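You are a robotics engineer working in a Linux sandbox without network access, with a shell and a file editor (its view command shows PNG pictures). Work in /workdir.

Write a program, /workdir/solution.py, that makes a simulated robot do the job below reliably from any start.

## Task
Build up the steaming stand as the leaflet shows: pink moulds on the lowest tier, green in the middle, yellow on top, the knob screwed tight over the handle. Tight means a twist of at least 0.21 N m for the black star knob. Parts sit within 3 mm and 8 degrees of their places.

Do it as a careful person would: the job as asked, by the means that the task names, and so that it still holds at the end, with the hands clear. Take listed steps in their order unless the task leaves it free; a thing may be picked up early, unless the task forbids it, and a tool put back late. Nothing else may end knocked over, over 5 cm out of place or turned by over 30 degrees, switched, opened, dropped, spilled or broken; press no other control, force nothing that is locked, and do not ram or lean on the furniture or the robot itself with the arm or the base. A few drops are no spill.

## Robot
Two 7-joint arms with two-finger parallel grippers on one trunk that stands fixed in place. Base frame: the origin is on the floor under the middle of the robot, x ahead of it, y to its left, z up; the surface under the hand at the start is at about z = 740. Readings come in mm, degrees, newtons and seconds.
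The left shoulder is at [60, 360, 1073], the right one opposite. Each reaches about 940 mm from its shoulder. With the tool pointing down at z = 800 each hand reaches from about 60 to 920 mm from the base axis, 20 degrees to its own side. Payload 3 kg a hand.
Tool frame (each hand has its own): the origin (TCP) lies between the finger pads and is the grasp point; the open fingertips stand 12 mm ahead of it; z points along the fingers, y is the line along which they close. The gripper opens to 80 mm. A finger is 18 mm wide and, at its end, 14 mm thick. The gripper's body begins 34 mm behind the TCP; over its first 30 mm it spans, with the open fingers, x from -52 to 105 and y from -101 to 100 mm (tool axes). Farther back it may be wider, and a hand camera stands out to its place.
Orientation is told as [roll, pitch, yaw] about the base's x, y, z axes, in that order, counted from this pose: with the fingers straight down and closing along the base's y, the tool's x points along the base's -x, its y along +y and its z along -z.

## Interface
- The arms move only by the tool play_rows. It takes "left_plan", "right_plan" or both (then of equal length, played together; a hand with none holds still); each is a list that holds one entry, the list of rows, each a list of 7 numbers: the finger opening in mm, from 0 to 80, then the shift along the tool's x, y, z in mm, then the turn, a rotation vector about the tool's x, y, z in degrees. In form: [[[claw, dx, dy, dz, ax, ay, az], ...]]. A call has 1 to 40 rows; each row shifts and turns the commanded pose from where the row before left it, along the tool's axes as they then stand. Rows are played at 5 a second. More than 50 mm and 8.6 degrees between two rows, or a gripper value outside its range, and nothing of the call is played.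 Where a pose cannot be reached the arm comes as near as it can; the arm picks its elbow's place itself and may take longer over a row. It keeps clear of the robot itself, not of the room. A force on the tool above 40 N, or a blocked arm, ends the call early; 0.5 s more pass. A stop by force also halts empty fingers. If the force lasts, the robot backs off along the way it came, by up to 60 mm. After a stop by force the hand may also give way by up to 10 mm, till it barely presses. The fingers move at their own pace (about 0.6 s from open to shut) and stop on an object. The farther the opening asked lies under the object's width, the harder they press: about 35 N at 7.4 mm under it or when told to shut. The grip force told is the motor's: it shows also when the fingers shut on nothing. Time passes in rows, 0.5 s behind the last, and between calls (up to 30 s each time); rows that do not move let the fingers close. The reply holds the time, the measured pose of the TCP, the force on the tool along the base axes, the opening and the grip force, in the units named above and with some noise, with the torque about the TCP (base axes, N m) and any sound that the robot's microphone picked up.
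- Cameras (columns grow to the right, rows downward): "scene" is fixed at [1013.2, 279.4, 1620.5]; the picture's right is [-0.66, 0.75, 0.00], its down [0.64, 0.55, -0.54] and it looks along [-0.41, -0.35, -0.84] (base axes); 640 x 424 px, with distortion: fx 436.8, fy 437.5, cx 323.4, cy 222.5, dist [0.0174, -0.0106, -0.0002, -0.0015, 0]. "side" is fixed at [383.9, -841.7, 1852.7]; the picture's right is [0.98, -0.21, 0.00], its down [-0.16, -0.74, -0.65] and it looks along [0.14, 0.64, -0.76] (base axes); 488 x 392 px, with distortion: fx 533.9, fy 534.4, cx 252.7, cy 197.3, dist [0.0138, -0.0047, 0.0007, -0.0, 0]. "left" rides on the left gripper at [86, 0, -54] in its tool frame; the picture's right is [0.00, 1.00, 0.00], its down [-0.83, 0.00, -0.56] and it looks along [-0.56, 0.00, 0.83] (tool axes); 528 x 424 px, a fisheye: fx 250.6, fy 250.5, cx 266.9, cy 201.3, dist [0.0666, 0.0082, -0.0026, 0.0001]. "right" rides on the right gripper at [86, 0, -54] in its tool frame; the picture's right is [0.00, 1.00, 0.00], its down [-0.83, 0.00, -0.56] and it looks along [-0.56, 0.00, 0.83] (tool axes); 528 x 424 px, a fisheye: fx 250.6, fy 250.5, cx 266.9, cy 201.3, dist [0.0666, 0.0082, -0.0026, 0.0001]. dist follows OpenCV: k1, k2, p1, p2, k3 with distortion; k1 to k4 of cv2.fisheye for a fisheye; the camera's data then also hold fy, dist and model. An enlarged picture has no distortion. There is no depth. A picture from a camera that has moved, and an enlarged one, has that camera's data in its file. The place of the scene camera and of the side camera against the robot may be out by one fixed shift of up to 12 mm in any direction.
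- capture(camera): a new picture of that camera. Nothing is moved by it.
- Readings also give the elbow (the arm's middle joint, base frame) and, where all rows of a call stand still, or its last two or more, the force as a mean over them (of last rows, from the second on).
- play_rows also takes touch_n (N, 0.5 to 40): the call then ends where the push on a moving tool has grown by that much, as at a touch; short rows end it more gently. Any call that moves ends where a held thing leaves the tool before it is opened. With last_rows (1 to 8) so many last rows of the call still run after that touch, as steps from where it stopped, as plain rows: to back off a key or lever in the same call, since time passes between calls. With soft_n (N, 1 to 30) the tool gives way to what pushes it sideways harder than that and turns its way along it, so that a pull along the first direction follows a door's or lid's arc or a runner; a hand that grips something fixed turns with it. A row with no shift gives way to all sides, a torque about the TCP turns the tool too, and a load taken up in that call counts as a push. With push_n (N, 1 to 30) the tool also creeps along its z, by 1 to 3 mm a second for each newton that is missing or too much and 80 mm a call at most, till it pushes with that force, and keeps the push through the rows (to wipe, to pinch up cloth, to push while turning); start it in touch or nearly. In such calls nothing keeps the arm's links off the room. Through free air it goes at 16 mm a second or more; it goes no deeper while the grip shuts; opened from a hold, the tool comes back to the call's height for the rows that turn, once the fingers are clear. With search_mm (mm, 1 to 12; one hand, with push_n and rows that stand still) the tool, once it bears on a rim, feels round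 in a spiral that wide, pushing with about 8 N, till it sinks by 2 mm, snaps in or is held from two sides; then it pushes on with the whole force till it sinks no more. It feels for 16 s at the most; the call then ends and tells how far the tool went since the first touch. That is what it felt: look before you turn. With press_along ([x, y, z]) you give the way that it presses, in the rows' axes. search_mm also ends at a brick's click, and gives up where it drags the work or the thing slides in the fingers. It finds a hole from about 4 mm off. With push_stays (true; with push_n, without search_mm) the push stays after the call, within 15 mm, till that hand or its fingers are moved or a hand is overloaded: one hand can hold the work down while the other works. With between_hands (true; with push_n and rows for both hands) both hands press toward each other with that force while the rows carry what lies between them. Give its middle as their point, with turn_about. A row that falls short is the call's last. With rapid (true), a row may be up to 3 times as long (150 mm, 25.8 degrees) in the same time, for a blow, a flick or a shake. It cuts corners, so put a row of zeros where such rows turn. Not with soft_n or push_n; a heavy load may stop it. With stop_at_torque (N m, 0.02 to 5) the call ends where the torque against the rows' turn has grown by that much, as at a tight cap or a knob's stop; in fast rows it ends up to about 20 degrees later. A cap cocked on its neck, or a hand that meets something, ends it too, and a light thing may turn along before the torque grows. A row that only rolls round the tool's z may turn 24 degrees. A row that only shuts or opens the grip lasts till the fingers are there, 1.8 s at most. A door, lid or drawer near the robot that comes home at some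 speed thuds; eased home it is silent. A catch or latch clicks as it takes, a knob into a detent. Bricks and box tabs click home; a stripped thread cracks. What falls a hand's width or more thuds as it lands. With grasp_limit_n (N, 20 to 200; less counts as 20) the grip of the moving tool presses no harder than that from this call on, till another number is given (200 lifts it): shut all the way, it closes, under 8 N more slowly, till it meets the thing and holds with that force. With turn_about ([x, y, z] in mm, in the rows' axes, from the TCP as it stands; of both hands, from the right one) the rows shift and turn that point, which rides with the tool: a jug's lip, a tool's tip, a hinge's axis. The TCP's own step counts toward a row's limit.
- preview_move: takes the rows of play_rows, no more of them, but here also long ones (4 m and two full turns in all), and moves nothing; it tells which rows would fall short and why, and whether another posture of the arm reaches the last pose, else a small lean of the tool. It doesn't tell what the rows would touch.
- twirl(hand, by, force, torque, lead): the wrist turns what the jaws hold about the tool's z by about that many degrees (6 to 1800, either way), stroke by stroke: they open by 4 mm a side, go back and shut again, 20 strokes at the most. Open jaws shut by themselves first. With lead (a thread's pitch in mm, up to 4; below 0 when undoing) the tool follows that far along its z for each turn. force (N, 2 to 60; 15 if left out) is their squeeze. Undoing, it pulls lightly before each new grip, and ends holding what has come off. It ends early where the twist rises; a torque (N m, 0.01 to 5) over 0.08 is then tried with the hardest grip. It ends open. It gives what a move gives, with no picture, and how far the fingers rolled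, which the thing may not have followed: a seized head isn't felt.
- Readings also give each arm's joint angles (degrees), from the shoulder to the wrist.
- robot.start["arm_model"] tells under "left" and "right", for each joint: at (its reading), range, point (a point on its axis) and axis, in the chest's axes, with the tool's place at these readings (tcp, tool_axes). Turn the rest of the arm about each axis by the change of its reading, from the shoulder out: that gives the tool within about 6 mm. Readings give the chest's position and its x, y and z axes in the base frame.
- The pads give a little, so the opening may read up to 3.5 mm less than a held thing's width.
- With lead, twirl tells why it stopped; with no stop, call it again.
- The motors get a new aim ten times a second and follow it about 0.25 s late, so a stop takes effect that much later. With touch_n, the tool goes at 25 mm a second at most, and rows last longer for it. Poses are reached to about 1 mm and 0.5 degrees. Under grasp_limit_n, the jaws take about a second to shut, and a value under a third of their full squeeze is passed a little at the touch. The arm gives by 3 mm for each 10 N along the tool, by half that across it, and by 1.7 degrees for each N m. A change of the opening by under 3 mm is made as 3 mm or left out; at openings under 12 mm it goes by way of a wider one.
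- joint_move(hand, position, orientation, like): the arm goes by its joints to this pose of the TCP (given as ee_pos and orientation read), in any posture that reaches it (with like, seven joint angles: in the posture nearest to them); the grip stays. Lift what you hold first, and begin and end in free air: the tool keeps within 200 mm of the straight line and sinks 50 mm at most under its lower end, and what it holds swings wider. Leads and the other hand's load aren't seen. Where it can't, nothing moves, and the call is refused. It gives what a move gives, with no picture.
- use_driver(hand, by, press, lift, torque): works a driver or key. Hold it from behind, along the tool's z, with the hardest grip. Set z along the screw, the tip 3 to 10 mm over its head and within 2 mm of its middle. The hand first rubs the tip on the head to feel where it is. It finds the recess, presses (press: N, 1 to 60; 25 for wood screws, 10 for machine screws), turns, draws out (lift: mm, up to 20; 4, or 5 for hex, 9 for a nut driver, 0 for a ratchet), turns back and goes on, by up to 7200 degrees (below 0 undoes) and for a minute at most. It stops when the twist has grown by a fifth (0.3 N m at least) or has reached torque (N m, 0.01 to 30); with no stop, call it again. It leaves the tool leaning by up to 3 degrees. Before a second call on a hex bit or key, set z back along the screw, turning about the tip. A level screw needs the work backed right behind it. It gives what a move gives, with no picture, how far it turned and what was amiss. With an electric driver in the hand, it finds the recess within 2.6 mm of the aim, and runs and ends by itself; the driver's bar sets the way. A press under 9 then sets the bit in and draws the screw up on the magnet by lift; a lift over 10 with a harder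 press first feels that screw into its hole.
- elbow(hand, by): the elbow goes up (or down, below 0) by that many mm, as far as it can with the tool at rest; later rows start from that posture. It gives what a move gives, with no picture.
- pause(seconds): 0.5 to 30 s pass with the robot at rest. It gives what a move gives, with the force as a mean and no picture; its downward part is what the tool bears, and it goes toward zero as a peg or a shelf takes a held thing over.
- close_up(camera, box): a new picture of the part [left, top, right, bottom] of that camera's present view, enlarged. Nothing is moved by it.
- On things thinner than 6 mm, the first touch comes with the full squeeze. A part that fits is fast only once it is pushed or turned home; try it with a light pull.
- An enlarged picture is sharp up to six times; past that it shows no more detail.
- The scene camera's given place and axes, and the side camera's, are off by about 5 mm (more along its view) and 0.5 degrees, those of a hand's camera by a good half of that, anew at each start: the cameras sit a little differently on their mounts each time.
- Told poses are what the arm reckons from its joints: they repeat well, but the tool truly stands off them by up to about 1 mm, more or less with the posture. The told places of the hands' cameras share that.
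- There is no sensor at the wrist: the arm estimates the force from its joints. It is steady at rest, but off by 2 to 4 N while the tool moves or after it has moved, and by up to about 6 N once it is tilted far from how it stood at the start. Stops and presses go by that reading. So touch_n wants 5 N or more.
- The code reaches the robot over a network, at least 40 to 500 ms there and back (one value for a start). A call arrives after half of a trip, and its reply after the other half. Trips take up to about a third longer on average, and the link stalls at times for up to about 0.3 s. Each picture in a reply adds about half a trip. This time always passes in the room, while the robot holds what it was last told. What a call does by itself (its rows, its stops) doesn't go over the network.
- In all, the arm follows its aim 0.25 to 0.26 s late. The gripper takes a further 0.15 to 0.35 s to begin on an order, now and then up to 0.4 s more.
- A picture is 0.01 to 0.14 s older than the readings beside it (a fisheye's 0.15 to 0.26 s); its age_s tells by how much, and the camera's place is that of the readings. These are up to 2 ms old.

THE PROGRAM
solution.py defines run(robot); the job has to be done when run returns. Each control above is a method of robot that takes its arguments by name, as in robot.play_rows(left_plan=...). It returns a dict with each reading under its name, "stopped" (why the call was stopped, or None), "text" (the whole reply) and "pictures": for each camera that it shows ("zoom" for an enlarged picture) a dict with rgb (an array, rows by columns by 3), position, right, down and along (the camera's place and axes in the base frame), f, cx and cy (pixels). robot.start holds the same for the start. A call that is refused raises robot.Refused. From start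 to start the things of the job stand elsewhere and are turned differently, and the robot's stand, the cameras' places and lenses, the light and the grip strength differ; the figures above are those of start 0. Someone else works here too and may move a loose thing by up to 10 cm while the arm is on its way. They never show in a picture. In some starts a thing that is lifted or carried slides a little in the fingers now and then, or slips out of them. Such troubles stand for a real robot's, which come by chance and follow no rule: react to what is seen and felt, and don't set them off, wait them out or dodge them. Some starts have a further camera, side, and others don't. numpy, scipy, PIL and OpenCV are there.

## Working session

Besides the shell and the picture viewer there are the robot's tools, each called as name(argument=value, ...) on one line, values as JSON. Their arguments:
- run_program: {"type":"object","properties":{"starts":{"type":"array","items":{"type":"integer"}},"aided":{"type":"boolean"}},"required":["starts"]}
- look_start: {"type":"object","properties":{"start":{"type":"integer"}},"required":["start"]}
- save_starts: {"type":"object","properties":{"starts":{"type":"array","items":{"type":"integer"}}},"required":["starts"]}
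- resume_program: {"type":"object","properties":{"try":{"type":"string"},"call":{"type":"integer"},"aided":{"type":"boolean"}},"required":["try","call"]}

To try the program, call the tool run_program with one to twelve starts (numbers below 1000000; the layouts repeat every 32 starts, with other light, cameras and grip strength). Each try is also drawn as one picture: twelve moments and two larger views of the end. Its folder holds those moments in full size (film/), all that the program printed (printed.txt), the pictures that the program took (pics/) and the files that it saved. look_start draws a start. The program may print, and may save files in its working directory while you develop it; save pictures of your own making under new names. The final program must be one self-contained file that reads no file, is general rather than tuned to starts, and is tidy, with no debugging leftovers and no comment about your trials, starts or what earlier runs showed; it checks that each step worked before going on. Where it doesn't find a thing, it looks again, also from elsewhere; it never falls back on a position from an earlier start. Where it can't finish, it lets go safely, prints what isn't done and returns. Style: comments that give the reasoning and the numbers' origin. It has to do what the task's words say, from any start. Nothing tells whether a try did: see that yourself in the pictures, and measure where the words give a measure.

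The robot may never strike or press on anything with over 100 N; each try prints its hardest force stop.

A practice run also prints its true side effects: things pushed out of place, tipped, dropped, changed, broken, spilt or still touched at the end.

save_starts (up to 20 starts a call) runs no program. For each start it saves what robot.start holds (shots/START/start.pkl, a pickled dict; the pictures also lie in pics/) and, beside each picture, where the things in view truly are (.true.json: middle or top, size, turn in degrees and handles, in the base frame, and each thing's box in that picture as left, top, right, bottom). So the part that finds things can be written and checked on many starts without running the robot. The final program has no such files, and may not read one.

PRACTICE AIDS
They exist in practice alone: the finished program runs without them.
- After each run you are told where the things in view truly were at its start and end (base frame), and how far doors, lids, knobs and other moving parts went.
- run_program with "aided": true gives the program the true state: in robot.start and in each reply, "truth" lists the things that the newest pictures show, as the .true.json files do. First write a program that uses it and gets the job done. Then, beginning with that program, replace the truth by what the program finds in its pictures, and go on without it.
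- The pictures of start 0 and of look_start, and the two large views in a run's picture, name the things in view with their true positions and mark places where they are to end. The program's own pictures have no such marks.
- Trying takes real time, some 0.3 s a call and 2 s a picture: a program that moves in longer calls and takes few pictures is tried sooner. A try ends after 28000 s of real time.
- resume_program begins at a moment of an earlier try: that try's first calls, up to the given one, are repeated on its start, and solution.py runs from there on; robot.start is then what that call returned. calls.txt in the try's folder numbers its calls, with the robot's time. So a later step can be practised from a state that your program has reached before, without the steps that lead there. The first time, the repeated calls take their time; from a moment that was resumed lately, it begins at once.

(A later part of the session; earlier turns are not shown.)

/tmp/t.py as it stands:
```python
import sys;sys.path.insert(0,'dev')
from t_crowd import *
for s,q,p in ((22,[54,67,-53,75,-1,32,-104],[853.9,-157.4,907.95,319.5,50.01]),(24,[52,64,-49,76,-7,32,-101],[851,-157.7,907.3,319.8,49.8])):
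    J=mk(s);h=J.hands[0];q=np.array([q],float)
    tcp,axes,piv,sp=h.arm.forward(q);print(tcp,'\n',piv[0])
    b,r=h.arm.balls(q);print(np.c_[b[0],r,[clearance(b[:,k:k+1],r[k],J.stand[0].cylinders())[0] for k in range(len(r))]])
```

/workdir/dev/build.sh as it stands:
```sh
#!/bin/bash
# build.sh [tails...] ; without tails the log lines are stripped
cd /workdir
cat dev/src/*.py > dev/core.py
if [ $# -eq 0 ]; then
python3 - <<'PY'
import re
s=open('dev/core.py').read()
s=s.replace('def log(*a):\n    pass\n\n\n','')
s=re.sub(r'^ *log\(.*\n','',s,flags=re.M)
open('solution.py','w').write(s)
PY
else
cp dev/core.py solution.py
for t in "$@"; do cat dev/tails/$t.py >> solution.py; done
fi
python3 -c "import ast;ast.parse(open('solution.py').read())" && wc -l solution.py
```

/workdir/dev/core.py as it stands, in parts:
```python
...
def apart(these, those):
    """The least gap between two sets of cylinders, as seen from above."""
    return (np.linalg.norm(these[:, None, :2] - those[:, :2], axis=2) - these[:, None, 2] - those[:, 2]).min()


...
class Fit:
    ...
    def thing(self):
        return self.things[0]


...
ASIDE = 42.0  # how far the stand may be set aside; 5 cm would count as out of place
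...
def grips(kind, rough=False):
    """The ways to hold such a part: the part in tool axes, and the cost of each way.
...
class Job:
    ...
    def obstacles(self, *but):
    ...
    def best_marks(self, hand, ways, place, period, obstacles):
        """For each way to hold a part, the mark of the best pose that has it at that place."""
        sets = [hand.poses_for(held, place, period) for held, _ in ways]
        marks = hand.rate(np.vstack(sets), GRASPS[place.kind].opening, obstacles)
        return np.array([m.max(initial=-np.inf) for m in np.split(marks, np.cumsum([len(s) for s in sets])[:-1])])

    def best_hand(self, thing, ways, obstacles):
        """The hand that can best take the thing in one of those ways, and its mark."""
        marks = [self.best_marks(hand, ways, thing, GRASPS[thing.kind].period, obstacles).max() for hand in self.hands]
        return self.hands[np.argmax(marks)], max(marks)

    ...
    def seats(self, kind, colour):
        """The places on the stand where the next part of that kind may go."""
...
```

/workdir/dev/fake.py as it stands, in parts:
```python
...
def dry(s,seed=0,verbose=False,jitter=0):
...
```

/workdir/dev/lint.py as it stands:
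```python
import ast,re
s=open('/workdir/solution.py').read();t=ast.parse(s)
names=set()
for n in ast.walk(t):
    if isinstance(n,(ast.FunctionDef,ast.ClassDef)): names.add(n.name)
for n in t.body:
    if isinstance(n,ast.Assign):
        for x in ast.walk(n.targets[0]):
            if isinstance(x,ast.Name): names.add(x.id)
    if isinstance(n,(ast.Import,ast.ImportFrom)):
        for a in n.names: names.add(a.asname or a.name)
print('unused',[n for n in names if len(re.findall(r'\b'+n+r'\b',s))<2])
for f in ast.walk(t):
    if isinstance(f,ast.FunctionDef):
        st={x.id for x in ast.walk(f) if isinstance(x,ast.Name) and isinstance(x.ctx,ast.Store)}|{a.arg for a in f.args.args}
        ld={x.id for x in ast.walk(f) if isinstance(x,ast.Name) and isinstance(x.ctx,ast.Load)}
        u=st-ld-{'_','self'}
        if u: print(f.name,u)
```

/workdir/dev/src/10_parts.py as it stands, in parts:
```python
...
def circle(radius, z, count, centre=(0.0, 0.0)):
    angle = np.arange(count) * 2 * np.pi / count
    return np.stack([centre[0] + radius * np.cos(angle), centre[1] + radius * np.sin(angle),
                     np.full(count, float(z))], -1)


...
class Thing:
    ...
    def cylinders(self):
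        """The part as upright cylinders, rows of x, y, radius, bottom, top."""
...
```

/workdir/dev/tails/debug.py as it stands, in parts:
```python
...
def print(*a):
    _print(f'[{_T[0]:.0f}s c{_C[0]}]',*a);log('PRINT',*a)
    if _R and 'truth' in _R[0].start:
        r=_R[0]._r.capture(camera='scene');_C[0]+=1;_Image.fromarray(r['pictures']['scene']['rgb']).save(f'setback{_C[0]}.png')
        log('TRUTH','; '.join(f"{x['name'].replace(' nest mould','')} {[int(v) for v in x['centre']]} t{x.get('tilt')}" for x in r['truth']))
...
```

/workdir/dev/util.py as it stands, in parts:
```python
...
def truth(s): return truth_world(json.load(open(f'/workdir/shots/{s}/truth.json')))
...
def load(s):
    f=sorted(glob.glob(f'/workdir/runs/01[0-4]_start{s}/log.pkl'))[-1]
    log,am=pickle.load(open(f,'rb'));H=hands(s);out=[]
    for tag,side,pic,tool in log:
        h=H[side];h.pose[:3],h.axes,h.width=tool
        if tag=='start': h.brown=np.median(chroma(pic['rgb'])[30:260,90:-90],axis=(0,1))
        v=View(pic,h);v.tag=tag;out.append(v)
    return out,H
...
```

```bash
cd /workdir; cat dev/fake.py; cat dev/tails/t9.py; cat dev/src/10_parts.py; python3 dev/fake.py 1 27 2>&1 | head -30 | cut -c1-400
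```

```text
"""Kinematic dry run of the whole job with vision stubbed."""
import sys;sys.path.insert(0,'/workdir/dev')
import core,time,pickle,traceback
from util import *
class R:
    class Refused(Exception): pass
def dry(s,seed=0,verbose=False,jitter=0):
    rng=np.random.default_rng(1000*seed+s)
    r=R();r.start=pickle.load(open(f'/workdir/shots/{s}/start.pkl','rb'))
    J=Job(r);W=truth(s)
    J.stand=[t for t in W if t.kind=='post']+[t for t in W if t.kind=='tier' and t.at[2]>745]
    J.loose=[t for t in W if t not in J.stand]
    K=pickle.load(open('/workdir/dev/knobs.pkl','rb'))[s]
    if K is not None: J.loose.append(Thing('knob',np.r_[K[:2],TABLE],turn(z=rng.uniform(0,45))))
    def free(t,at): return clearance(np.array([[at]]),np.abs(t.moved(np.zeros(3)).cylinders()[:,:2]).max()*1.42+t.cylinders()[:,2].max() if t.kind!='post' else 88,np.vstack([o.cylinders() for o in J.others(t,*(J.stand if t.kind=='post' else []))]))[0]
    for (kind,col),n in J.missing().items():
        for _ in range(n):
            t=Thing(kind,np.zeros(3),turn(z=rng.uniform(0,360)),col)
            while True:
                at=np.r_[rng.uniform(360,800 if kind=='knob' else 870),rng.uniform(-410,150),TABLE]
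                if free(t,at)>25: break
            t.at=at;J.loose.append(t)
    if jitter:
        for t in [J.stand[0]]+list(rng.choice(J.loose,3,replace=False)):
            for _ in range(30):
                a=rng.uniform(0,7);at=t.at+rng.uniform(30,100)*np.r_[np.cos(a),np.sin(a),0]
                if free(t,at)>10 and at[0]<885 and -430<at[1]<200:
                    if t.kind=='post': J.follow(t,t.moved(at,turn(z=rng.uniform(-15,15))@t.axes))
                    else: t.at=at
                    break
    rows=np.vstack([t.at for t in J.others()]);J.span=rows[:,1].min(),rows[:,1].max(),rows[:,0].max()
    S=dict(gap=99,slack=99,rows=0,ev=[],where='')
    def move(self,*goals,step=45.,**o):
        for g in goals:
            ch=g-self.pose;n=int(np.ceil(max(np.linalg.norm(ch[:3])/20,np.hypot(*ch[3:])/8,0.1)));S['rows']+=n/2+1
            P=np.linspace(self.pose,g,n+1)[1:]
            post,sl=self.arm.follow(self.joints,P[None]);self.joints=post[0,-1]
            obs=np.vstack([t.cylinders() for t in J.others(S.get('target'))])
            gap=self.gaps(P,post[0],hand_skin(self.claw if self.claw else self.width),obs).min()
            if gap<S['gap']: S['gap']=gap;S['where']=S.get('step')+(f' {sys._getframe(1).f_code.co_name}/{sys._getframe(2).f_code.co_name}/{sys._getframe(3).f_code.co_name} {self.side} {np.round(P[0])} {np.round(g)}' if gap<0.5 else '')
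            if verbose and sl[0]<4 and S.setdefault('n',0)<4: S['n']+=1;print('   slack',round(sl[0],1) if np.isfinite(sl[0]) else sl[0],S.get('step'),[sys._getframe(k).f_code.co_name for k in (1,2,3)],self.side,np.round(self.pose),np.round(g),np.round(post[0,0]),np.round(self.joints))
            S['slack']=min(S['slack'],sl[0])
            self.pose=g.copy();self.axes=tool_axes(g)
        if self.claw: self.width=self.claw
    def grip(self,o):
        self.claw=float(o);self.width=o or GRASPS[S['target'].kind].width-1.3
    def reset(self):
        self.joints=self.arm.follow(self.arm.home,np.linspace(self.home,self.rest,13)[None,1:])[0][0,-1];self.pose=self.rest.copy();self.axes=tool_axes(self.pose)
    Hand.move=move;Hand.grip=grip;Hand.look=lambda self,p=None:None
    core.find_near=lambda v,g,*a:g.moved(g.at+np.r_[rng.normal(0,0.8,2),0])
    def ffit(v,things,spread,others=(),bearing=0,play=0): return Fit(things,1,1)
    core.fit=ffit
    def held(self,h,v=None):
        p=h.carried();h.hold(p.moved(p.at+[rng.normal(0,.5),rng.normal(0,.5),-abs(rng.normal(0,1))*(v is not None or p.kind!='mould')],turn(*(tool_axes(h.pose)[:,1]*rng.normal(0,0.6)))@p.axes))
    Job.see_held=held;Job.survey=lambda *a:None;Job.find_stand=lambda *a:None
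    Job.see_stand=Job.search_stand=lambda *a,**k:True;core.seems_seated=lambda *a,**k:True;Job.inspect=lambda s:True;Hand.reset=reset;core.sweep=lambda v,t,*a:t
    if not hasattr(Job,'_pick'): Job._pick=Job.pick
    def pick(self,h,t,g):
        S['target']=t;S['step']=t.name;S['ev'].append(f'{t.name[0]}{h.side[0].upper()}{np.degrees(np.arctan2(g.axes[0,2],-g.axes[2,2])):.0f}')
        Job._pick(self,h,t,g);S['target']=None
    Job.pick=pick
    if not hasattr(Job,'_carry'): Job._carry=Job.carry_stand
    def carry(self,sh):
        S['target']=self.stand[0];S['step']='post';S['ev'].append(f'[carry {np.round(sh[:2])}]');Job._carry(self,sh);S['target']=None
    Job.carry_stand=carry
    def screw(self,h):
        self.let_be(h);h.grip(46);h.move(raised(h.pose,40));self.tight=True
    Job.screw_down=screw
    core.print=lambda *a:S['ev'].append('['+str(a[0])[9:]+']')
    t=time.time()
    Job.take_stock=lambda *a:None
    e=J.build();J.leave();res='FAIL '+str(e) if e else 'ok'
    print(s,res,f"gap {S['gap']:.1f} ({S['where']}) slack {S['slack']:.0f} rows {S['rows']:.0f} cpu {time.time()-t:.0f}",' '.join(S['ev']) if verbose or res!='ok' else [e for e in S['ev'] if e[0]=='['] or '',len(S['ev']),flush=True)
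    return J
if __name__=='__main__':
    a=sys.argv[1:];seed=int(a[0]);S=[int(x) for x in a[1:]]
    for s in S: dry(s,seed,len(S)<5,seed>0)


def _test(robot):
    job=Job(robot);job.take_stock()
    for trial in range(3):
        knob=[t for t in job.loose if t.kind=='knob'][0]
        _,place,hand,held=job.choose([knob],job.free_places(knob))
        job.pick(hand,knob,held)
        # topple it: let go with a tilted hand
        hand.move(raised(hand.pose,40));real=hand.held
        hand.held=real.moved(axes=turn(y=-36)@real.axes)
        tilt=hand.poses_for(hand.held,place,15)[0,4]
        if tilt<0: hand.held=real.moved(axes=turn(y=36)@real.axes)
        hand.held=hand.held.moved(hand.held.at+(0,0,1))
        job.setbacks=trial*2
        job.set_down(hand,job.free_places(knob)[trial:])
        job.loose.pop();job.setbacks=1;job.tried=[]
        print('dropped')
        for k in range(7):
            try:
                job.free_hands();job.survey(job.stand[0].at)
                ks=[t for t in job.loose if t.kind=='knob']
                if not ks: raise Blocked('no knob')
                print('knob',ks[0].at,round(ks[0].lean))
                knob,_,hand,held=job.choose(ks,job.free_places(ks[0]))
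                job.pick(hand,knob,held);hand.move(raised(hand.pose,60));job.see_held(hand)
                print('held',round(hand.held.lean,1));job.set_down(hand,job.free_places(knob));break
            except Blocked as e:
                print('Setback',e);job.setbacks+=1
    job.leave()
_run=_test
"""Builds up the steaming stand in the leaflet's order.

Four pink moulds, a tier, four green moulds, a tier, four yellow moulds, the handle, the knob.
Every part is found in the hand cameras' pictures, looked at again just before it is gripped,
measured in the fingers just before it is set down, and checked once it is let go. Each full tier,
and the finished stand, is inspected from four sides. After any setback everything is looked at
anew; a mould that has left its ring is put right, and what lies above it comes off for that.
Units are mm, degrees and newtons; places are in the robot's base frame.
"""
from collections import Counter
from contextlib import suppress
from dataclasses import dataclass, field, replace

import cv2
import numpy as np
from scipy.optimize import least_squares, linear_sum_assignment
from scipy.spatial.transform import Rotation

# ---------------------------------------------------------------------------------------------
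# The parts. Sizes are measured from enlarged pictures; heights count from a part's underside.
# ---------------------------------------------------------------------------------------------
TABLE = 740.0
WORKSPACE = ((240, -620), (970, 620))  # the corners of the part of the table that the hands can work on
COLOURS = ("pink", "green", "yellow")  # lowest tier first
LEAFLET = (4 * [("mould", "pink")] + [("tier", "")] + 4 * [("mould", "green")] + [("tier", "")]
           + 4 * [("mould", "yellow")] + [("handle", ""), ("knob", "")])

MOULD_R, MOULD_H, MOULD_FOOT = 27.0, 26.0, 9.0  # the foot hangs through the ring
WAIST = (MOULD_FOOT + MOULD_H) / 2  # the middle of its wide part
RING_IN, RING_OUT, RING_H = 22.9, 31.0, 3.0
RINGS = 40.0 * np.array([[1, 1], [-1, 1], [-1, -1], [1, -1]])  # on the square post's diagonals
SEATS = np.c_[RINGS, np.full(4, RING_H - MOULD_FOOT)]  # of the moulds on a tier
HUB_R, HUB_H, HOLE = 11.0, 46.0, 11.2
FOOT_R, FOOT_H, LOWEST_TIER = 70.0, 12.0, 28.0  # the lowest tier is fixed to the stand
POST, POST_TOP, STUD_R, STUD_TOP, PITCH = 10.0, 179.0, 4.0, 195.0, 1.25
HANDLE_L, HANDLE_W, HANDLE_H, HANDLE_R = 110.0, 17.7, 13.4, 12.8
KNOB_R, KNOB_H, KNOB_LOBES, KNOB_COLLAR = 16.0, 19.9, 8, 6.7
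KNOB_STAR = (KNOB_COLLAR + KNOB_H) / 2  # the middle of its wide part
TURNS = 6  # the knob sinks over the stud by itself, all but this last part of its way
THREAD = TURNS * PITCH


def turn(x=0.0, y=0.0, z=0.0):
    """The rotation matrix of a rotation vector in degrees."""
    return Rotation.from_rotvec([x, y, z], degrees=True).as_matrix()


def wrap(angle, period=360.0):
    return (angle + period / 2) % period - period / 2


def circle(radius, z, count, centre=(0.0, 0.0)):
    angle = np.arange(count) * 2 * np.pi / count
    return np.stack([centre[0] + radius * np.cos(angle), centre[1] + radius * np.sin(angle),
                     np.full(count, float(z))], -1)


@dataclass(eq=False)
class Thing:
    """A part: its kind, the middle of its underside and its axes (columns)."""
    kind: str
    at: np.ndarray
    axes: np.ndarray = field(default_factory=lambda: np.eye(3))
    colour: str = ""

    @property
    def key(self):
        return self.kind, self.colour

    @property
    def name(self):
        return f"{self.colour} {self.kind}".strip()

    @property
    def yaw(self):
        return np.degrees(np.arctan2(self.axes[1, 0], self.axes[0, 0]))

    @property
    def lean(self):
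        return np.degrees(np.arccos(np.clip(self.axes[2, 2], -1, 1)))

    @property
    def waist(self):
        return self.points([0, 0, WAIST])

    @property
    def astray(self):
        """For a part that is off its place: whether it is a mould that does not stand on the table."""
        return self.kind == "mould" and (self.lean > 8 or self.at[2] > TABLE + 4)

    def points(self, local):
        return self.at + np.asarray(local, float) @ self.axes.T

    def moved(self, at=None, axes=None):
        return replace(self, at=self.at if at is None else np.array(at, float),
                       axes=self.axes if axes is None else axes)

    def flipped(self):
        return lying(self.colour, self.waist, -self.axes[:, 2])

    def cylinders(self):
        """The part as upright cylinders, rows of x, y, radius, bottom, top."""
        local = np.array(SOLIDS[self.kind])
        low = self.points(np.c_[local[:, :2], local[:, 3]])
        high = self.points(np.c_[local[:, :2], local[:, 4]])
        rise = local[:, 2] * np.sin(np.radians(self.lean))
        return np.c_[(low + high)[:, :2] / 2, local[:, 2],
                     np.minimum(low, high)[:, 2] - rise, np.maximum(low, high)[:, 2] + rise]


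def lying(colour, waist, axis):
    """The mould that has its waist there and its axis that way."""
    axes = np.linalg.svd(np.array([axis], float))[2][[1, 2, 0]].T
    axes[:, 2] = axis
    return Thing("mould", waist - WAIST * axes[:, 2], axes, colour)


def toppled(knob, bearing):
    """The knob as it lies after falling that way: on its collar's edge and its rim, it leans by 42 degrees."""
    axes = turn(z=bearing) @ turn(y=42)
    return knob.moved(np.r_[knob.at[:2] - KNOB_STAR * axes[:2, 2], TABLE + 5.3], axes)


SOLIDS = {
    "mould": [(0, 0, MOULD_R, MOULD_FOOT, MOULD_H), (0, 0, RING_IN - 1, 0, MOULD_FOOT)],
    "tier": [(0, 0, HUB_R, 0, HUB_H)] + [(x, y, RING_OUT, 0, RING_H) for x, y in RINGS],
    "post": [(0, 0, FOOT_R, 0, FOOT_H), (0, 0, POST / 2 ** 0.5, 0, POST_TOP), (0, 0, STUD_R, 0, STUD_TOP)],
    "handle": [(x, 0, HANDLE_R, 0, HANDLE_H) for x in (-46, -30, -15, 0, 15, 30, 46)],
    "knob": [(0, 0, KNOB_R, 0, KNOB_H)],
}
27 FAIL no grip can put the knob on gap 1.0 (handle) slack 9 rows 852 cpu 28 tL50 pL35 pR35 pR35 pL35 tR50 gL25 gL35 gR35 gR45 tR50 yL35 yR35 yR35 yR35 hR35 [no grip can put the knob on.] [no grip can put the knob on.] [no grip can put the knob on.] [no grip can put the knob on.] [no grip can put the knob on.] [no grip can put the knob on.] [no grip can put the knob on.] 23
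```

```bash
cd /workdir; cat > /tmp/t27.py <<'EOF'
import sys;sys.path.insert(0,'/workdir/dev')
import fake,core
from util import *
J=fake.dry(27,1,True,True)
k=[t for t in J.loose if t.kind=='knob'][0]
print('knob',k.at,'post',J.stand[0].at,'span',J.span)
ways=grips('knob',True)
for h in J.hands:
    print(h.side,'take',J.best_marks(h,ways,k,45,J.obstacles(k)),'put',J.best_marks(h,grips('knob'),J.seats('knob','')[0],15,J.obstacles()))
    oa=h.other_arm;h.other_arm=oa*[1,10,1,1,1]
    print(' no other arm: take',J.best_marks(h,ways,k,45,J.obstacles(k)),'put',J.best_marks(h,grips('knob'),J.seats('knob','')[0],15,J.obstacles()))
    h.other_arm=oa
EOF
python3 /tmp/t27.py 2>&1 | cut -c1-300 | head -20
```

```text
27 FAIL no grip can put the knob on gap 1.0 (handle) slack 9 rows 852 cpu 27 tL50 pL35 pR35 pR35 pL35 tR50 gL25 gL35 gR35 gR45 tR50 yL35 yR35 yR35 yR35 hR35 [no grip can put the knob on.] [no grip can put the knob on.] [no grip can put the knob on.] [no grip can put the knob on.] [no grip can put th
knob [872.89 -60.83 740.  ] post [762.6  -31.58 740.  ] span (np.float64(-309.0), np.float64(214.0), np.float64(908.0))
right take [-inf -inf -inf -inf -inf] put [21.61]
 no other arm: take [-inf -inf -inf -inf -inf] put [21.61]
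left take [-inf -inf -inf -inf -inf] put [-inf]
 no other arm: take [-inf -inf -inf -inf -inf] put [-inf]
```

```bash
cd /workdir; cat > /tmp/t27.py <<'EOF'
import sys;sys.path.insert(0,'/workdir/dev')
import fake,core,pickle
from util import *
print(pickle.load(open('/workdir/dev/knobs.pkl','rb'))[27]); print([(t.kind,t.at) for t in truth(27) if t.kind=='post'])
om=Job.make_way
def mw(self,thing):
    r=om(self,thing);print('make_way',thing.name,thing.at,r,len(self.stand))
    if thing.kind=='knob' and len(self.stand)==2:
        ways, stand = grips(thing.kind, rough=True), np.vstack([part.cylinders() for part in self.stand])
        print(' free',self.best_hand(thing,ways,np.array([[0,0,1,740,741.]]))[1],' stand',self.best_hand(thing,ways,stand)[1],' all',self.best_hand(thing,ways,self.obstacles(thing))[1])
        for shift in circle(ASIDE,0,16):
            moved = stand + np.r_[shift, 0, 0]
            in_the_way = [other for other in self.loose if apart(other.cylinders(), moved) < 5]
            obstacles = np.vstack([moved, self.obstacles(thing, *in_the_way, *self.stand)])
            print('  ',np.round(shift),self.best_hand(thing,ways,moved)[1],self.best_hand(thing, ways, obstacles)[1],[o.name for o in in_the_way])
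        print([(t.name,np.round(t.at[:2])) for t in self.loose if np.linalg.norm(t.at-thing.at)<200])
    return r
Job.make_way=mw
J=fake.dry(27,1,True,True)
EOF
python3 /tmp/t27.py 2>&1 | cut -c1-300 | head -40
```

```text
[872.89 -60.83 740.  ]
[('post', array([734., -42., 740.]))]
make_way knob [872.89 -60.83 740.  ] False 2
 free 18.816531050556712  stand -inf  all -inf
   [42.  0.  0.] -inf -inf ['knob']
   [39. 16.  0.] -inf -inf ['knob']
   [30. 30.  0.] -inf -inf ['knob']
   [16. 39.  0.] -inf -inf []
   [ 0. 42.  0.] -inf -inf ['green mould']
   [-16.  39.   0.] -inf -inf ['green mould']
   [-30.  30.   0.] -inf -inf []
   [-39.  16.   0.] -inf -inf []
   [-42.   0.   0.] -inf -inf []
   [-39. -16.   0.] -inf -inf []
   [-30. -30.   0.] -inf -inf []
   [-16. -39.   0.] -inf -inf ['green mould']
   [ -0. -42.   0.] -inf -inf ['green mould']
   [ 16. -39.   0.] -inf -inf ['green mould']
   [ 30. -30.   0.] -inf -inf ['green mould', 'knob']
   [ 39. -16.   0.] -inf -inf ['knob']
[('green mould', array([ 750., -162.])), ('green mould', array([ 782., -226.])), ('green mould', array([794., 111.])), ('tier', array([ 907., -226.])), ('knob', array([873., -61.]))]
make_way knob [872.89 -60.83 740.  ] False 3
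make_way knob [872.89 -60.83 740.  ] False 4
make_way knob [872.89 -60.83 740.  ] False 5
make_way knob [872.89 -60.83 740.  ] False 6
make_way knob [872.89 -60.83 740.  ] False 7
make_way knob [872.89 -60.83 740.  ] False 8
make_way knob [872.89 -60.83 740.  ] False 9
make_way knob [872.89 -60.83 740.  ] False 10
make_way knob [872.89 -60.83 740.  ] False 11
make_way knob [872.89 -60.83 740.  ] False 12
make_way knob [872.89 -60.83 740.  ] False 13
make_way knob [872.89 -60.83 740.  ] False 14
make_way knob [872.89 -60.83 740.  ] False 15
make_way knob [872.89 -60.83 740.  ] False 16
make_way knob [872.89 -60.83 740.  ] False 17
make_way knob [872.89 -60.83 740.  ] False 17
make_way knob [872.89 -60.83 740.  ] False 17
make_way knob [872.89 -60.83 740.  ] False 17
make_way knob [872.89 -60.83 740.  ] False 17
```

```bash
cd /workdir; dev/build.sh debug t9; python3 dev/lint.py | head; cat dev/tails/debug.py | head -70
```

```text
2128 solution.py
unused ['_restore', '_os', '__getattr__']
_test {'k'}


import time as _time, pickle as _pickle, os as _os
from PIL import Image as _Image
np.set_printoptions(suppress=True,precision=2,linewidth=170)
_LOG=open('log.txt','w');_N=[0];_C=[0];_T=[0.0];_QUIET=[0]
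def log(*a):
    _print(*[round(float(x),2) if isinstance(x,(float,np.floating)) else x for x in a],file=_LOG,flush=True)
_print=print
def print(*a):
    _print(f'[{_T[0]:.0f}s c{_C[0]}]',*a);log('PRINT',*a)
    if _R and 'truth' in _R[0].start:
        r=_R[0]._r.capture(camera='scene');_C[0]+=1;_Image.fromarray(r['pictures']['scene']['rgb']).save(f'setback{_C[0]}.png')
        log('TRUTH','; '.join(f"{x['name'].replace(' nest mould','')} {[int(v) for v in x['centre']]} t{x.get('tilt')}" for x in r['truth']))
_R=[]
def _tt(t): return (t.kind,t.at,t.axes,t.colour)
def _dump(name,view,things,spread,others,bearing):
    h=view.hand
    _pickle.dump((view.picture,view.tool,h.side,h.mount,h.bias,h.brown,[_tt(t) for t in things],spread,[_tt(t) for t in others],bearing),open(name,'wb'))
_fit=fit
def fit(view,things,spread,others=(),bearing=0.0,**k):
    f=_fit(view,things,spread,others,bearing,**k)
    raw=view.picture.get('model')=='fisheye'
    if raw and _QUIET[0]: return f
    _N[0]+=1;n=_N[0]
    log(f'fit {n}',view.hand.side,things[0].name,len(things),'m',float(f.match),'s',float(f.sight),'at',f.thing.at,'yaw',float(f.thing.yaw),'lean',float(f.thing.lean),'d',f.thing.at-things[0].at)
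    im=(255*(view.rgb/255.)**0.75).astype(np.uint8).copy()
    for u,w in view.project(view.outline(f.things,others)[0]):
        if abs(u)<3000 and abs(w)<3000: cv2.circle(im,(int(u*8),int(w*8)),8,(255,0,0),-1,cv2.LINE_AA,3)
    cv2.putText(im,f'{n} {things[0].name} {f.match:.2f} {f.sight:.2f}',(4,34),0,0.6,(0,255,255),1,cv2.LINE_AA)
    _Image.fromarray(im).save(f'fit{n:03d}.jpg',quality=85)
    _dump(f'fit{n:03d}.pkl',view,things,spread,others,bearing)
    return f
_review=Job.review
def _r(self,view):
    _N[0]+=1;n=_N[0];_dump(f'view{n:03d}.pkl',view,self.loose,None,self.stand,0)
    _QUIET[0]=1;t=_time.process_time();_review(self,view);_QUIET[0]=0
    log(f'view {n}',view.hand.side,view.eye,'missing',self.missing(),'cpu',_time.process_time()-t)
Job.review=_r
_play=Hand.play
def _p(self,rows,**o):
    r='?'
    try: r=_play(self,rows,**o);return r
    finally: log(f'  play c{_C[0]}',self.side,len(rows),{k:v for k,v in o.items() if k!='press_along'} or '','->',self.pose,'w',float(self.width),'F',self.force,'J',np.round(self.joints).astype(int),(r or '')[:230].replace('the force on the tool changed by as much as was asked; the commanded pose now lies on','TOUCH@').split('@')[0])
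Hand.play=_p
_move=Hand.move
def _m(self,*goals,**o):
    P=[self.pose]
    for g in goals:
        c=g-P[-1];P+=list(np.linspace(P[-1],g,int(max(np.linalg.norm(c[:3])/20,np.hypot(*c[3:])/8))+2)[1:])
    pred=self.arm.follow(self.joints,np.array(P)[None])[0][0,-1]
    r=_move(self,*goals,**o)
    if not r and goals and (np.abs(pred-self.joints).max()>8 or np.abs(goals[-1]-self.pose).max()>2): log('   PRED',np.round(pred-self.joints),'miss',self.pose-goals[-1])
    return r
Hand.move=_m
_W={}
_SEEN={}
def _moves(T):
    for x in T:
        c=np.array(x['centre'],float);old=_SEEN.setdefault(x['name'],[])
        if c[2]>770 and 'base' not in x['name']: continue
        d=min([np.linalg.norm(c-o) for o in old],default=0)
        if d>5 or not old:
            if old and ('mould' not in x['name'] or len(old)>=4) and ('tier' not in x['name'] or len(old)>=2): log(f'   NEWPLACE c{_C[0]} t={_T[0]:.0f}',x['name'],c,'tilt',x.get('tilt'),'nearest old',float(d))
            old.append(c)
def _watch(T):
    _moves(T)
    b=[x for x in T if 'base' in x['name']]
    if not b: return
    c=np.array(b[0]['centre']);out=[];bad=''
```

run_program(starts=[1,14], aided=true)

```text
start 1: the program crashed; ended at 186 s after 93 calls; force stops 0; side effects: none; picture: runs/052_start1/film.png
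truly, at the start (base frame, mm): steaming stand base middle [666.0, -139.0, 837.0], turned -91.0 degrees; pink nest mould middle [471.0, -121.0, 753.0], turned -141.0 degrees; pink nest mould middle [855.0, -400.0, 753.0], turned -82.0 degrees; pink nest mould middle [723.0, 124.0, 753.0], turned 93.0 degrees; pink nest mould middle [372.0, -253.0, 753.0], turned 63.0 degrees; steaming tier middle [851.0, 0.0, 763.0], turned -90.0 degrees; green nest mould middle [649.0, 101.0, 753.0], turned -91.0 degrees; green nest mould middle [615.0, -411.0, 753.0], turned -5.0 degrees; green nest mould middle [708.0, -276.0, 753.0], turned 51.0 degrees; green nest mould middle [731.0, 15.0, 753.0], turned 111.0 degrees; steaming tier middle [851.0, -260.0, 763.0], turned -90.0 degrees; yellow nest mould middle [544.0, -5.0, 753.0], turned -78.0 degrees; yellow nest mould middle [557.0, -285.0, 753.0], turned 63.0 degrees; yellow nest mould middle [748.0, -414.0, 753.0], turned -89.0 degrees; yellow nest mould middle [632.0, -5.0, 753.0], turned 95.0 degrees; wooden lifting handle middle [449.0, 4.0, 747.0], turned -73.0 degrees
truly, at the end (base frame, mm): steaming stand base middle [666.0, -139.0, 837.0], turned -91.0 degrees; pink nest mould middle [471.0, -121.0, 753.0], turned -141.0 degrees; pink nest mould middle [855.0, -400.0, 753.0], turned -82.0 degrees; pink nest mould middle [723.0, 124.0, 753.0], turned 93.0 degrees; pink nest mould middle [372.0, -253.0, 753.0], turned 63.0 degrees; steaming tier middle [851.0, 0.0, 763.0], turned -90.0 degrees; green nest mould middle [649.0, 101.0, 753.0], turned -91.0 degrees; green nest mould middle [615.0, -411.0, 753.0], turned -5.0 degrees; green nest mould middle [708.0, -276.0, 753.0], turned 51.0 degrees; green nest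 mould middle [731.0, 15.0, 753.0], turned 111.0 degrees; steaming tier middle [851.0, -260.0, 763.0], turned -90.0 degrees; yellow nest mould middle [544.0, -5.0, 753.0], turned -78.0 degrees; yellow nest mould middle [557.0, -285.0, 753.0], turned 63.0 degrees; yellow nest mould middle [748.0, -414.0, 753.0], turned -89.0 degrees; yellow nest mould middle [632.0, -5.0, 753.0], turned 95.0 degrees; wooden lifting handle middle [449.0, 4.0, 747.0], turned -73.0 degrees
[89s c42] dropped
[101s c48] knob [540.84 102.72 745.5 ] 43
[119s c58] Setback the knob sits askew in the fingers
[152s c75] knob [540. 120. 740.] 0
[166s c84] held 179.8
Traceback (most recent call last):
  File "solution.py", line 2078, in run
    _R.append(_Robot(robot));_moves(robot.start.get('truth',[]));_run(_R[0])
                                                                 ~~~~^^^^^^^
  File "solution.py", line 2105, in _test
    job.pick(hand,knob,held)
    ~~~~~~~~^^^^^^^^^^^^^^^^
  File "solution.py", line 2073, in g
    return f(self,*a,**k)
  File "solution.py", line 1485, in pick
    raise Blocked(f"the {thing.name} is no longer where it was seen")
<run_path>.Blocked: the knob is no longer where it was seen

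start 14: the program ran to its end; ended at 481 s after 235 calls; force stops 0; side effects: none; picture: runs/052_start14/film.png
truly, at the start (base frame, mm): steaming stand base middle [633.0, 27.0, 837.0], turned -90.0 degrees; pink nest mould middle [509.0, 80.0, 753.0], turned -105.0 degrees; pink nest mould middle [648.0, -247.0, 753.0], turned 150.0 degrees; pink nest mould middle [762.0, 271.0, 753.0], turned 160.0 degrees; pink nest mould middle [755.0, -249.0, 753.0], turned -28.0 degrees; steaming tier middle [851.0, 150.0, 763.0], turned -90.0 degrees; green nest mould middle [651.0, 255.0, 753.0], turned 44.0 degrees; green nest mould middle [470.0, -217.0, 753.0], turned -78.0 degrees; green nest mould middle [900.0, -258.0, 753.0], turned 170.0 degrees; green nest mould middle [731.0, 165.0, 753.0], turned 111.0 degrees; steaming tier middle [796.0, -113.0, 763.0], turned -87.0 degrees; yellow nest mould middle [501.0, 255.0, 753.0], turned -65.0 degrees; yellow nest mould middle [661.0, -131.0, 753.0], turned 26.0 degrees; yellow nest mould middle [559.0, -162.0, 753.0], turned 123.0 degrees; yellow nest mould middle [619.0, 154.0, 753.0], turned 131.0 degrees; wooden lifting handle middle [404.0, 104.0, 747.0], turned 39.0 degrees
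truly, at the end (base frame, mm): steaming stand base middle [633.0, 27.0, 837.0], turned -90.0 degrees; pink nest mould middle [509.0, 80.0, 753.0], turned -105.0 degrees; pink nest mould middle [648.0, -247.0, 753.0], turned 150.0 degrees; pink nest mould middle [762.0, 271.0, 753.0], turned 160.0 degrees; pink nest mould middle [755.0, -249.0, 753.0], turned -28.0 degrees; steaming tier middle [851.0, 150.0, 763.0], turned -90.0 degrees; green nest mould middle [651.0, 255.0, 753.0], turned 44.0 degrees; green nest mould middle [470.0, -217.0, 753.0], turned -78.0 degrees; green nest mould middle [900.0, -258.0, 753.0], turned 170.0 degrees; green nest mould middle [731.0, 165.0, 753.0], turned 111.0 degrees; steaming tier middle [796.0, -113.0, 763.0], turned -87.0 degrees; yellow nest mould middle [501.0, 255.0, 753.0], turned -65.0 degrees; yellow nest mould middle [661.0, -131.0, 753.0], turned 26.0 degrees; yellow nest mould middle [559.0, -162.0, 753.0], turned 123.0 degrees; yellow nest mould middle [619.0, 154.0, 753.0], turned 131.0 degrees; wooden lifting handle middle [404.0, 104.0, 747.0], turned 39.0 degrees
[90s c47] dropped
[96s c52] knob [379.74 -18.62 745.34] 43
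[116s c62] Setback the knob sits askew in the fingers
[144s c74] knob [400.75 -78.81 740.  ] 0
[159s c83] held 179.8
[204s c102] dropped
[229s c117] knob [ 420.44 -117.83  745.31] 44
[256s c128] Setback the knob sits askew in the fingers
[291s c144] knob [400.11 -78.34 740.  ] 0
[305s c153] held 179.4
[352s c172] dropped
[377s c187] knob [ 357.65 -159.03  744.66] 43
[403s c198] Setback the knob sits askew in the fingers
[434s c213] knob [399.92 -77.98 740.  ] 0
[449s c222] held 179.8
```

```bash
cd /workdir/runs/052_start1; tail -32 log.txt | cut -c1-260; ls | tail -30
```

```text
  play c79 right 5  -> [540.2  119.8  799.92 270.     0.  ] w 46.0 F [-1.2  0.5  1.8] J [ 31  45  16  95 -17  42 -35] 
  play c80 right 5 {'touch_n': 7.0} -> [540.5  120.   759.92 270.     0.  ] w 46.0 F [-1.5  1.5  0. ] J [ 32  50  15  93 -18  39 -34] 
  play c81 right 1  -> [540.5  120.   759.82 270.     0.  ] w 29.2 F [-1.3  1.4  0. ] J [ 32  50  15  93 -18  39 -34] 
  play c82 right 1  -> [540.5  120.   759.82 270.     0.  ] w 29.2 F [-1.4  1.5 -0.2] J [ 32  50  15  93 -18  39 -34] 
  play c83 right 6  -> [540.2  120.8  820.02 270.     0.  ] w 29.2 F [-2.4  0.  -1. ] J [ 30  43  17  96 -16  44 -35] 
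   WATCH c84 base [ 666. -139.] -91.0 
fit 94 right knob 1 m 0.89 s 0.95 at [540.46 121.03 799.84] yaw 135.12 lean 0.25 d [ 0.26 -0.03 -0.36]
fit 95 right knob 1 m 0.87 s 0.95 at [540.46 121.03 799.84] yaw 135.18 lean 0.24 d [ 0.26 -0.03 -0.36]
PRINT held 179.8
TRUTH steaming stand base [666, -139, 837] t0; pink [471, -121, 753] t0; pink [855, -400, 753] t0; pink [723, 124, 753] t0; pink [372, -253, 753] t0; steaming tier [851, 0, 763] t0; green [649, 101, 753] t0; green [615, -411, 753] t0; green [708, -276, 753] t0
  play c86 right 5  -> [539.8   99.7  815.62 270.1    0.4 ] w 29.2 F [-2.1  2.9 -0.4] J [ 29  42  16  99 -16  42 -36] 
  play c87 right 6 {'touch_n': 7.0} -> [540.3  100.3  759.92 269.5    0.  ] w 29.2 F [-1.3  2.   4.5] J [ 30  48  15  97 -18  37 -35] 
  play c88 right 1  -> [540.2  100.   758.72 269.6    0.  ] w 46.2 F [-2.3  3.1  1.6] J [ 30  48  15  97 -18  37 -35] 
  play c89 right 1  -> [540.3  100.   758.92 269.5    0.  ] w 46.2 F [-2.2  3.   1.6] J [ 30  48  15  97 -18  37 -35] 
  play c90 right 6  -> [540.7  100.1  813.62 269.5    0.  ] w 46.2 F [-2.3  3.1 -0.6] J [ 29  42  16  99 -17  41 -36] 
== pick c90 t=177 left ('knob', array([540., 100., 740.]))
  play c91 right 19  -> [ 381.   -500.6  1051.82  180.1     0.2 ] w 46.2 F [-1.4  2.4  0.7] J [-15 -35  -9 154  -6  60 -19] 
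  play c92 left 15  -> [538.7   99.3  815.16 134.8    0.  ] w 45.7 F [-2.4 -1.1  0.7] J [ 23  25   6 128  -4  28 -14] 
   WATCH c93 base [ 666. -139.] -91.0 
fit 96 left knob 1 m 0.51 s 1.0 at [534.61 113.42 740.  ] yaw 134.94 lean 0.0 d [-0.39  2.17 -0.  ]
fit 97 left knob 1 m 0.46 s 1.0 at [525.52 116.04 745.22] yaw 1.52 lean 43.19 d [-2.69  0.12 -0.08]
fit 98 left knob 1 m 0.52 s 1.0 at [529.24 116.03 746.03] yaw 18.54 lean 40.77 d [1.08 0.81 0.73]
fit 99 left knob 1 m 0.56 s 0.99 at [530.91 106.86 745.48] yaw 71.43 lean 42.66 d [ 0.75 -0.1   0.18]
fit 100 left knob 1 m 0.51 s 1.0 at [538.01 105.23 745.68] yaw 98.32 lean 41.84 d [ 0.9  -0.54  0.38]
fit 101 left knob 1 m 0.51 s 1.0 at [541.9  108.5  744.61] yaw 130.68 lean 42.55 d [ 0.34  1.54 -0.69]
fit 102 left knob 1 m 0.47 s 1.0 at [546.29 114.16 745.75] yaw 160.02 lean 40.2 d [0.22 0.19 0.45]
fit 103 left knob 1 m 0.48 s 1.0 at [546.79 118.35 745.49] yaw -177.74 lean 41.76 d [0.78 2.43 0.19]
fit 104 left knob 1 m 0.53 s 1.0 at [546.67 121.15 745.64] yaw -157.89 lean 41.14 d [0.61 0.78 0.34]
fit 105 left knob 1 m 0.56 s 1.0 at [541.72 117.53 745.61] yaw -110.7 lean 41.14 d [ 0.16 -2.35  0.31]
fit 106 left knob 1 m 0.46 s 1.0 at [538.43 118.81 745.62] yaw -77.39 lean 41.01 d [ 0.07 -1.01  0.32]
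fit 107 left knob 1 m 0.53 s 1.0 at [538.46 117.61 746.03] yaw -76.48 lean 41.37 d [ 2.05 -2.27  0.73]
fit 108 left knob 1 m 0.51 s 1.0 at [519.53 124.05 744.89] yaw -26.8 lean 37.22 d [ 1.37 -0.07 -0.41]
fit103.pkl
fit104.jpg
fit104.pkl
fit105.jpg
fit105.pkl
fit106.jpg
fit106.pkl
fit107.jpg
fit107.pkl
fit108.jpg
fit108.pkl
log.txt
pics
printed.txt
setback43.png
setback49.png
setback59.png
setback76.png
setback85.png
solution.py
state29.pkl
state43.pkl
state49.pkl
state59.pkl
state76.pkl
state90.pkl
view013.pkl
view066.pkl
view070.pkl
view092.pkl
```

View /workdir/runs/052_start1/fit096.jpg

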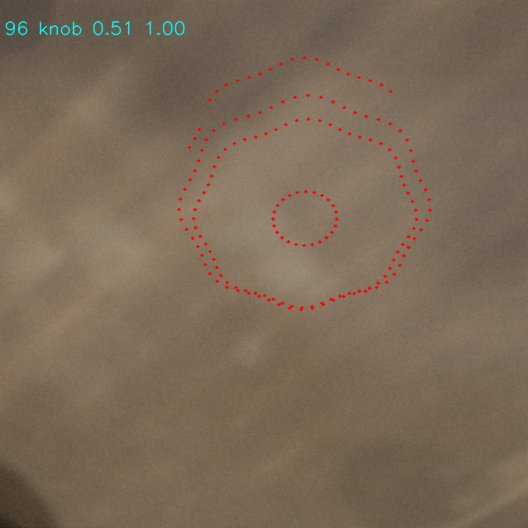

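```bash
cd /workdir; grep -n "def find_near" -A42 dev/src/30_vision.py; ls runs/052_start1/pics | tail -5
```

```text
388:def find_near(view, guess, reach, others=()):
389-    """The part as it stands within reach of the guess, or None. Only a knob is also found toppled."""
390-    turns = LOOKS[guess.kind][-1]
391-    found = fit(view, sweep(view, [guess], reach, turns), (3, 3, 0, 0, 0, 5 * (len(turns) > 1)), others)
392-    if guess.kind == "knob" and view.enlarged and found.match < 0.8:
393-        starts = [sweep(view, [toppled(found.thing, bearing)], 12, (-10, 0, 10)) for bearing in range(0, 360, 30)]
394-        fallen = best_of(fit(view, start, (3, 3, 2, 5, 5, 8), others) for start in starts)
395-        found = fallen if fallen.match > 0.75 else found
396-    sure = found.sight > 0.45 and found.match > SURE[guess.kind] and tinted(view, found.thing, others) > 0.4
397-    if guess.kind == "mould" and view.enlarged:
398-        sure = sure and coiled(view, found.thing)
399-    return found.thing if sure else None
400-
401-
402-def seems_seated(view, mould, others):
403-    """Whether the mould lies in its ring, as far as this one picture shows it."""
404-    found = fit(view, [mould], (3, 3, 0, 0, 0, 0), others, play=0.6)
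405-    # An empty ring has much the same outline; only the colour tells them apart.
406-    tint, off = tinted(view, found.thing, others), np.linalg.norm(found.thing.at - mould.at)
407-    log("seated", mould.colour, found.match, found.sight, tint, off)
408-    return found.sight < 0.45 or (found.match > SURE["mould"] and tint > 0.4 and off < 2.8)
409-
410-
411-def spot(view, kind, colour, count, known, doubtful):
412-    """Up to count parts of that kind and colour that lie upright on the table and are not yet known."""
413-    material, height, radius, fill, reach, _ = LOOKS[kind]
414-    found = []
415-    for middle in patches(view, colour or material, TABLE + height, radius, fill, known, count + 5):
416-        guess, closer = Thing(kind, np.r_[middle[:2], TABLE], colour=colour), view
417-        if len(found) == count or overlaps(guess, known + found):
418-            continue
419-        # Unless they are enlarged, other things look much like the small parts, and so does a mould on its head.
420-        if kind in ("handle", "knob") or (doubtful and kind == "mould"):
421-            closer = view.hand.look(circle(radius + reach, middle[2], 12, middle))
422-        thing = find_near(closer, guess, reach, known)
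423-        if thing and not overlaps(thing, known + found):
424-            found.append(thing)
425-    return found
426-
427-
428-def overlaps(thing, others):
429-    """Whether the thing's middle lies within one of the others."""
430-    return any((np.hypot(*(c[:, :2] - thing.at[:2]).T) < c[:, 2]).any() for c in map(Thing.cylinders, others))
106_zoom.png
107_scene.json
107_scene.png
116_zoom.json
116_zoom.png
```

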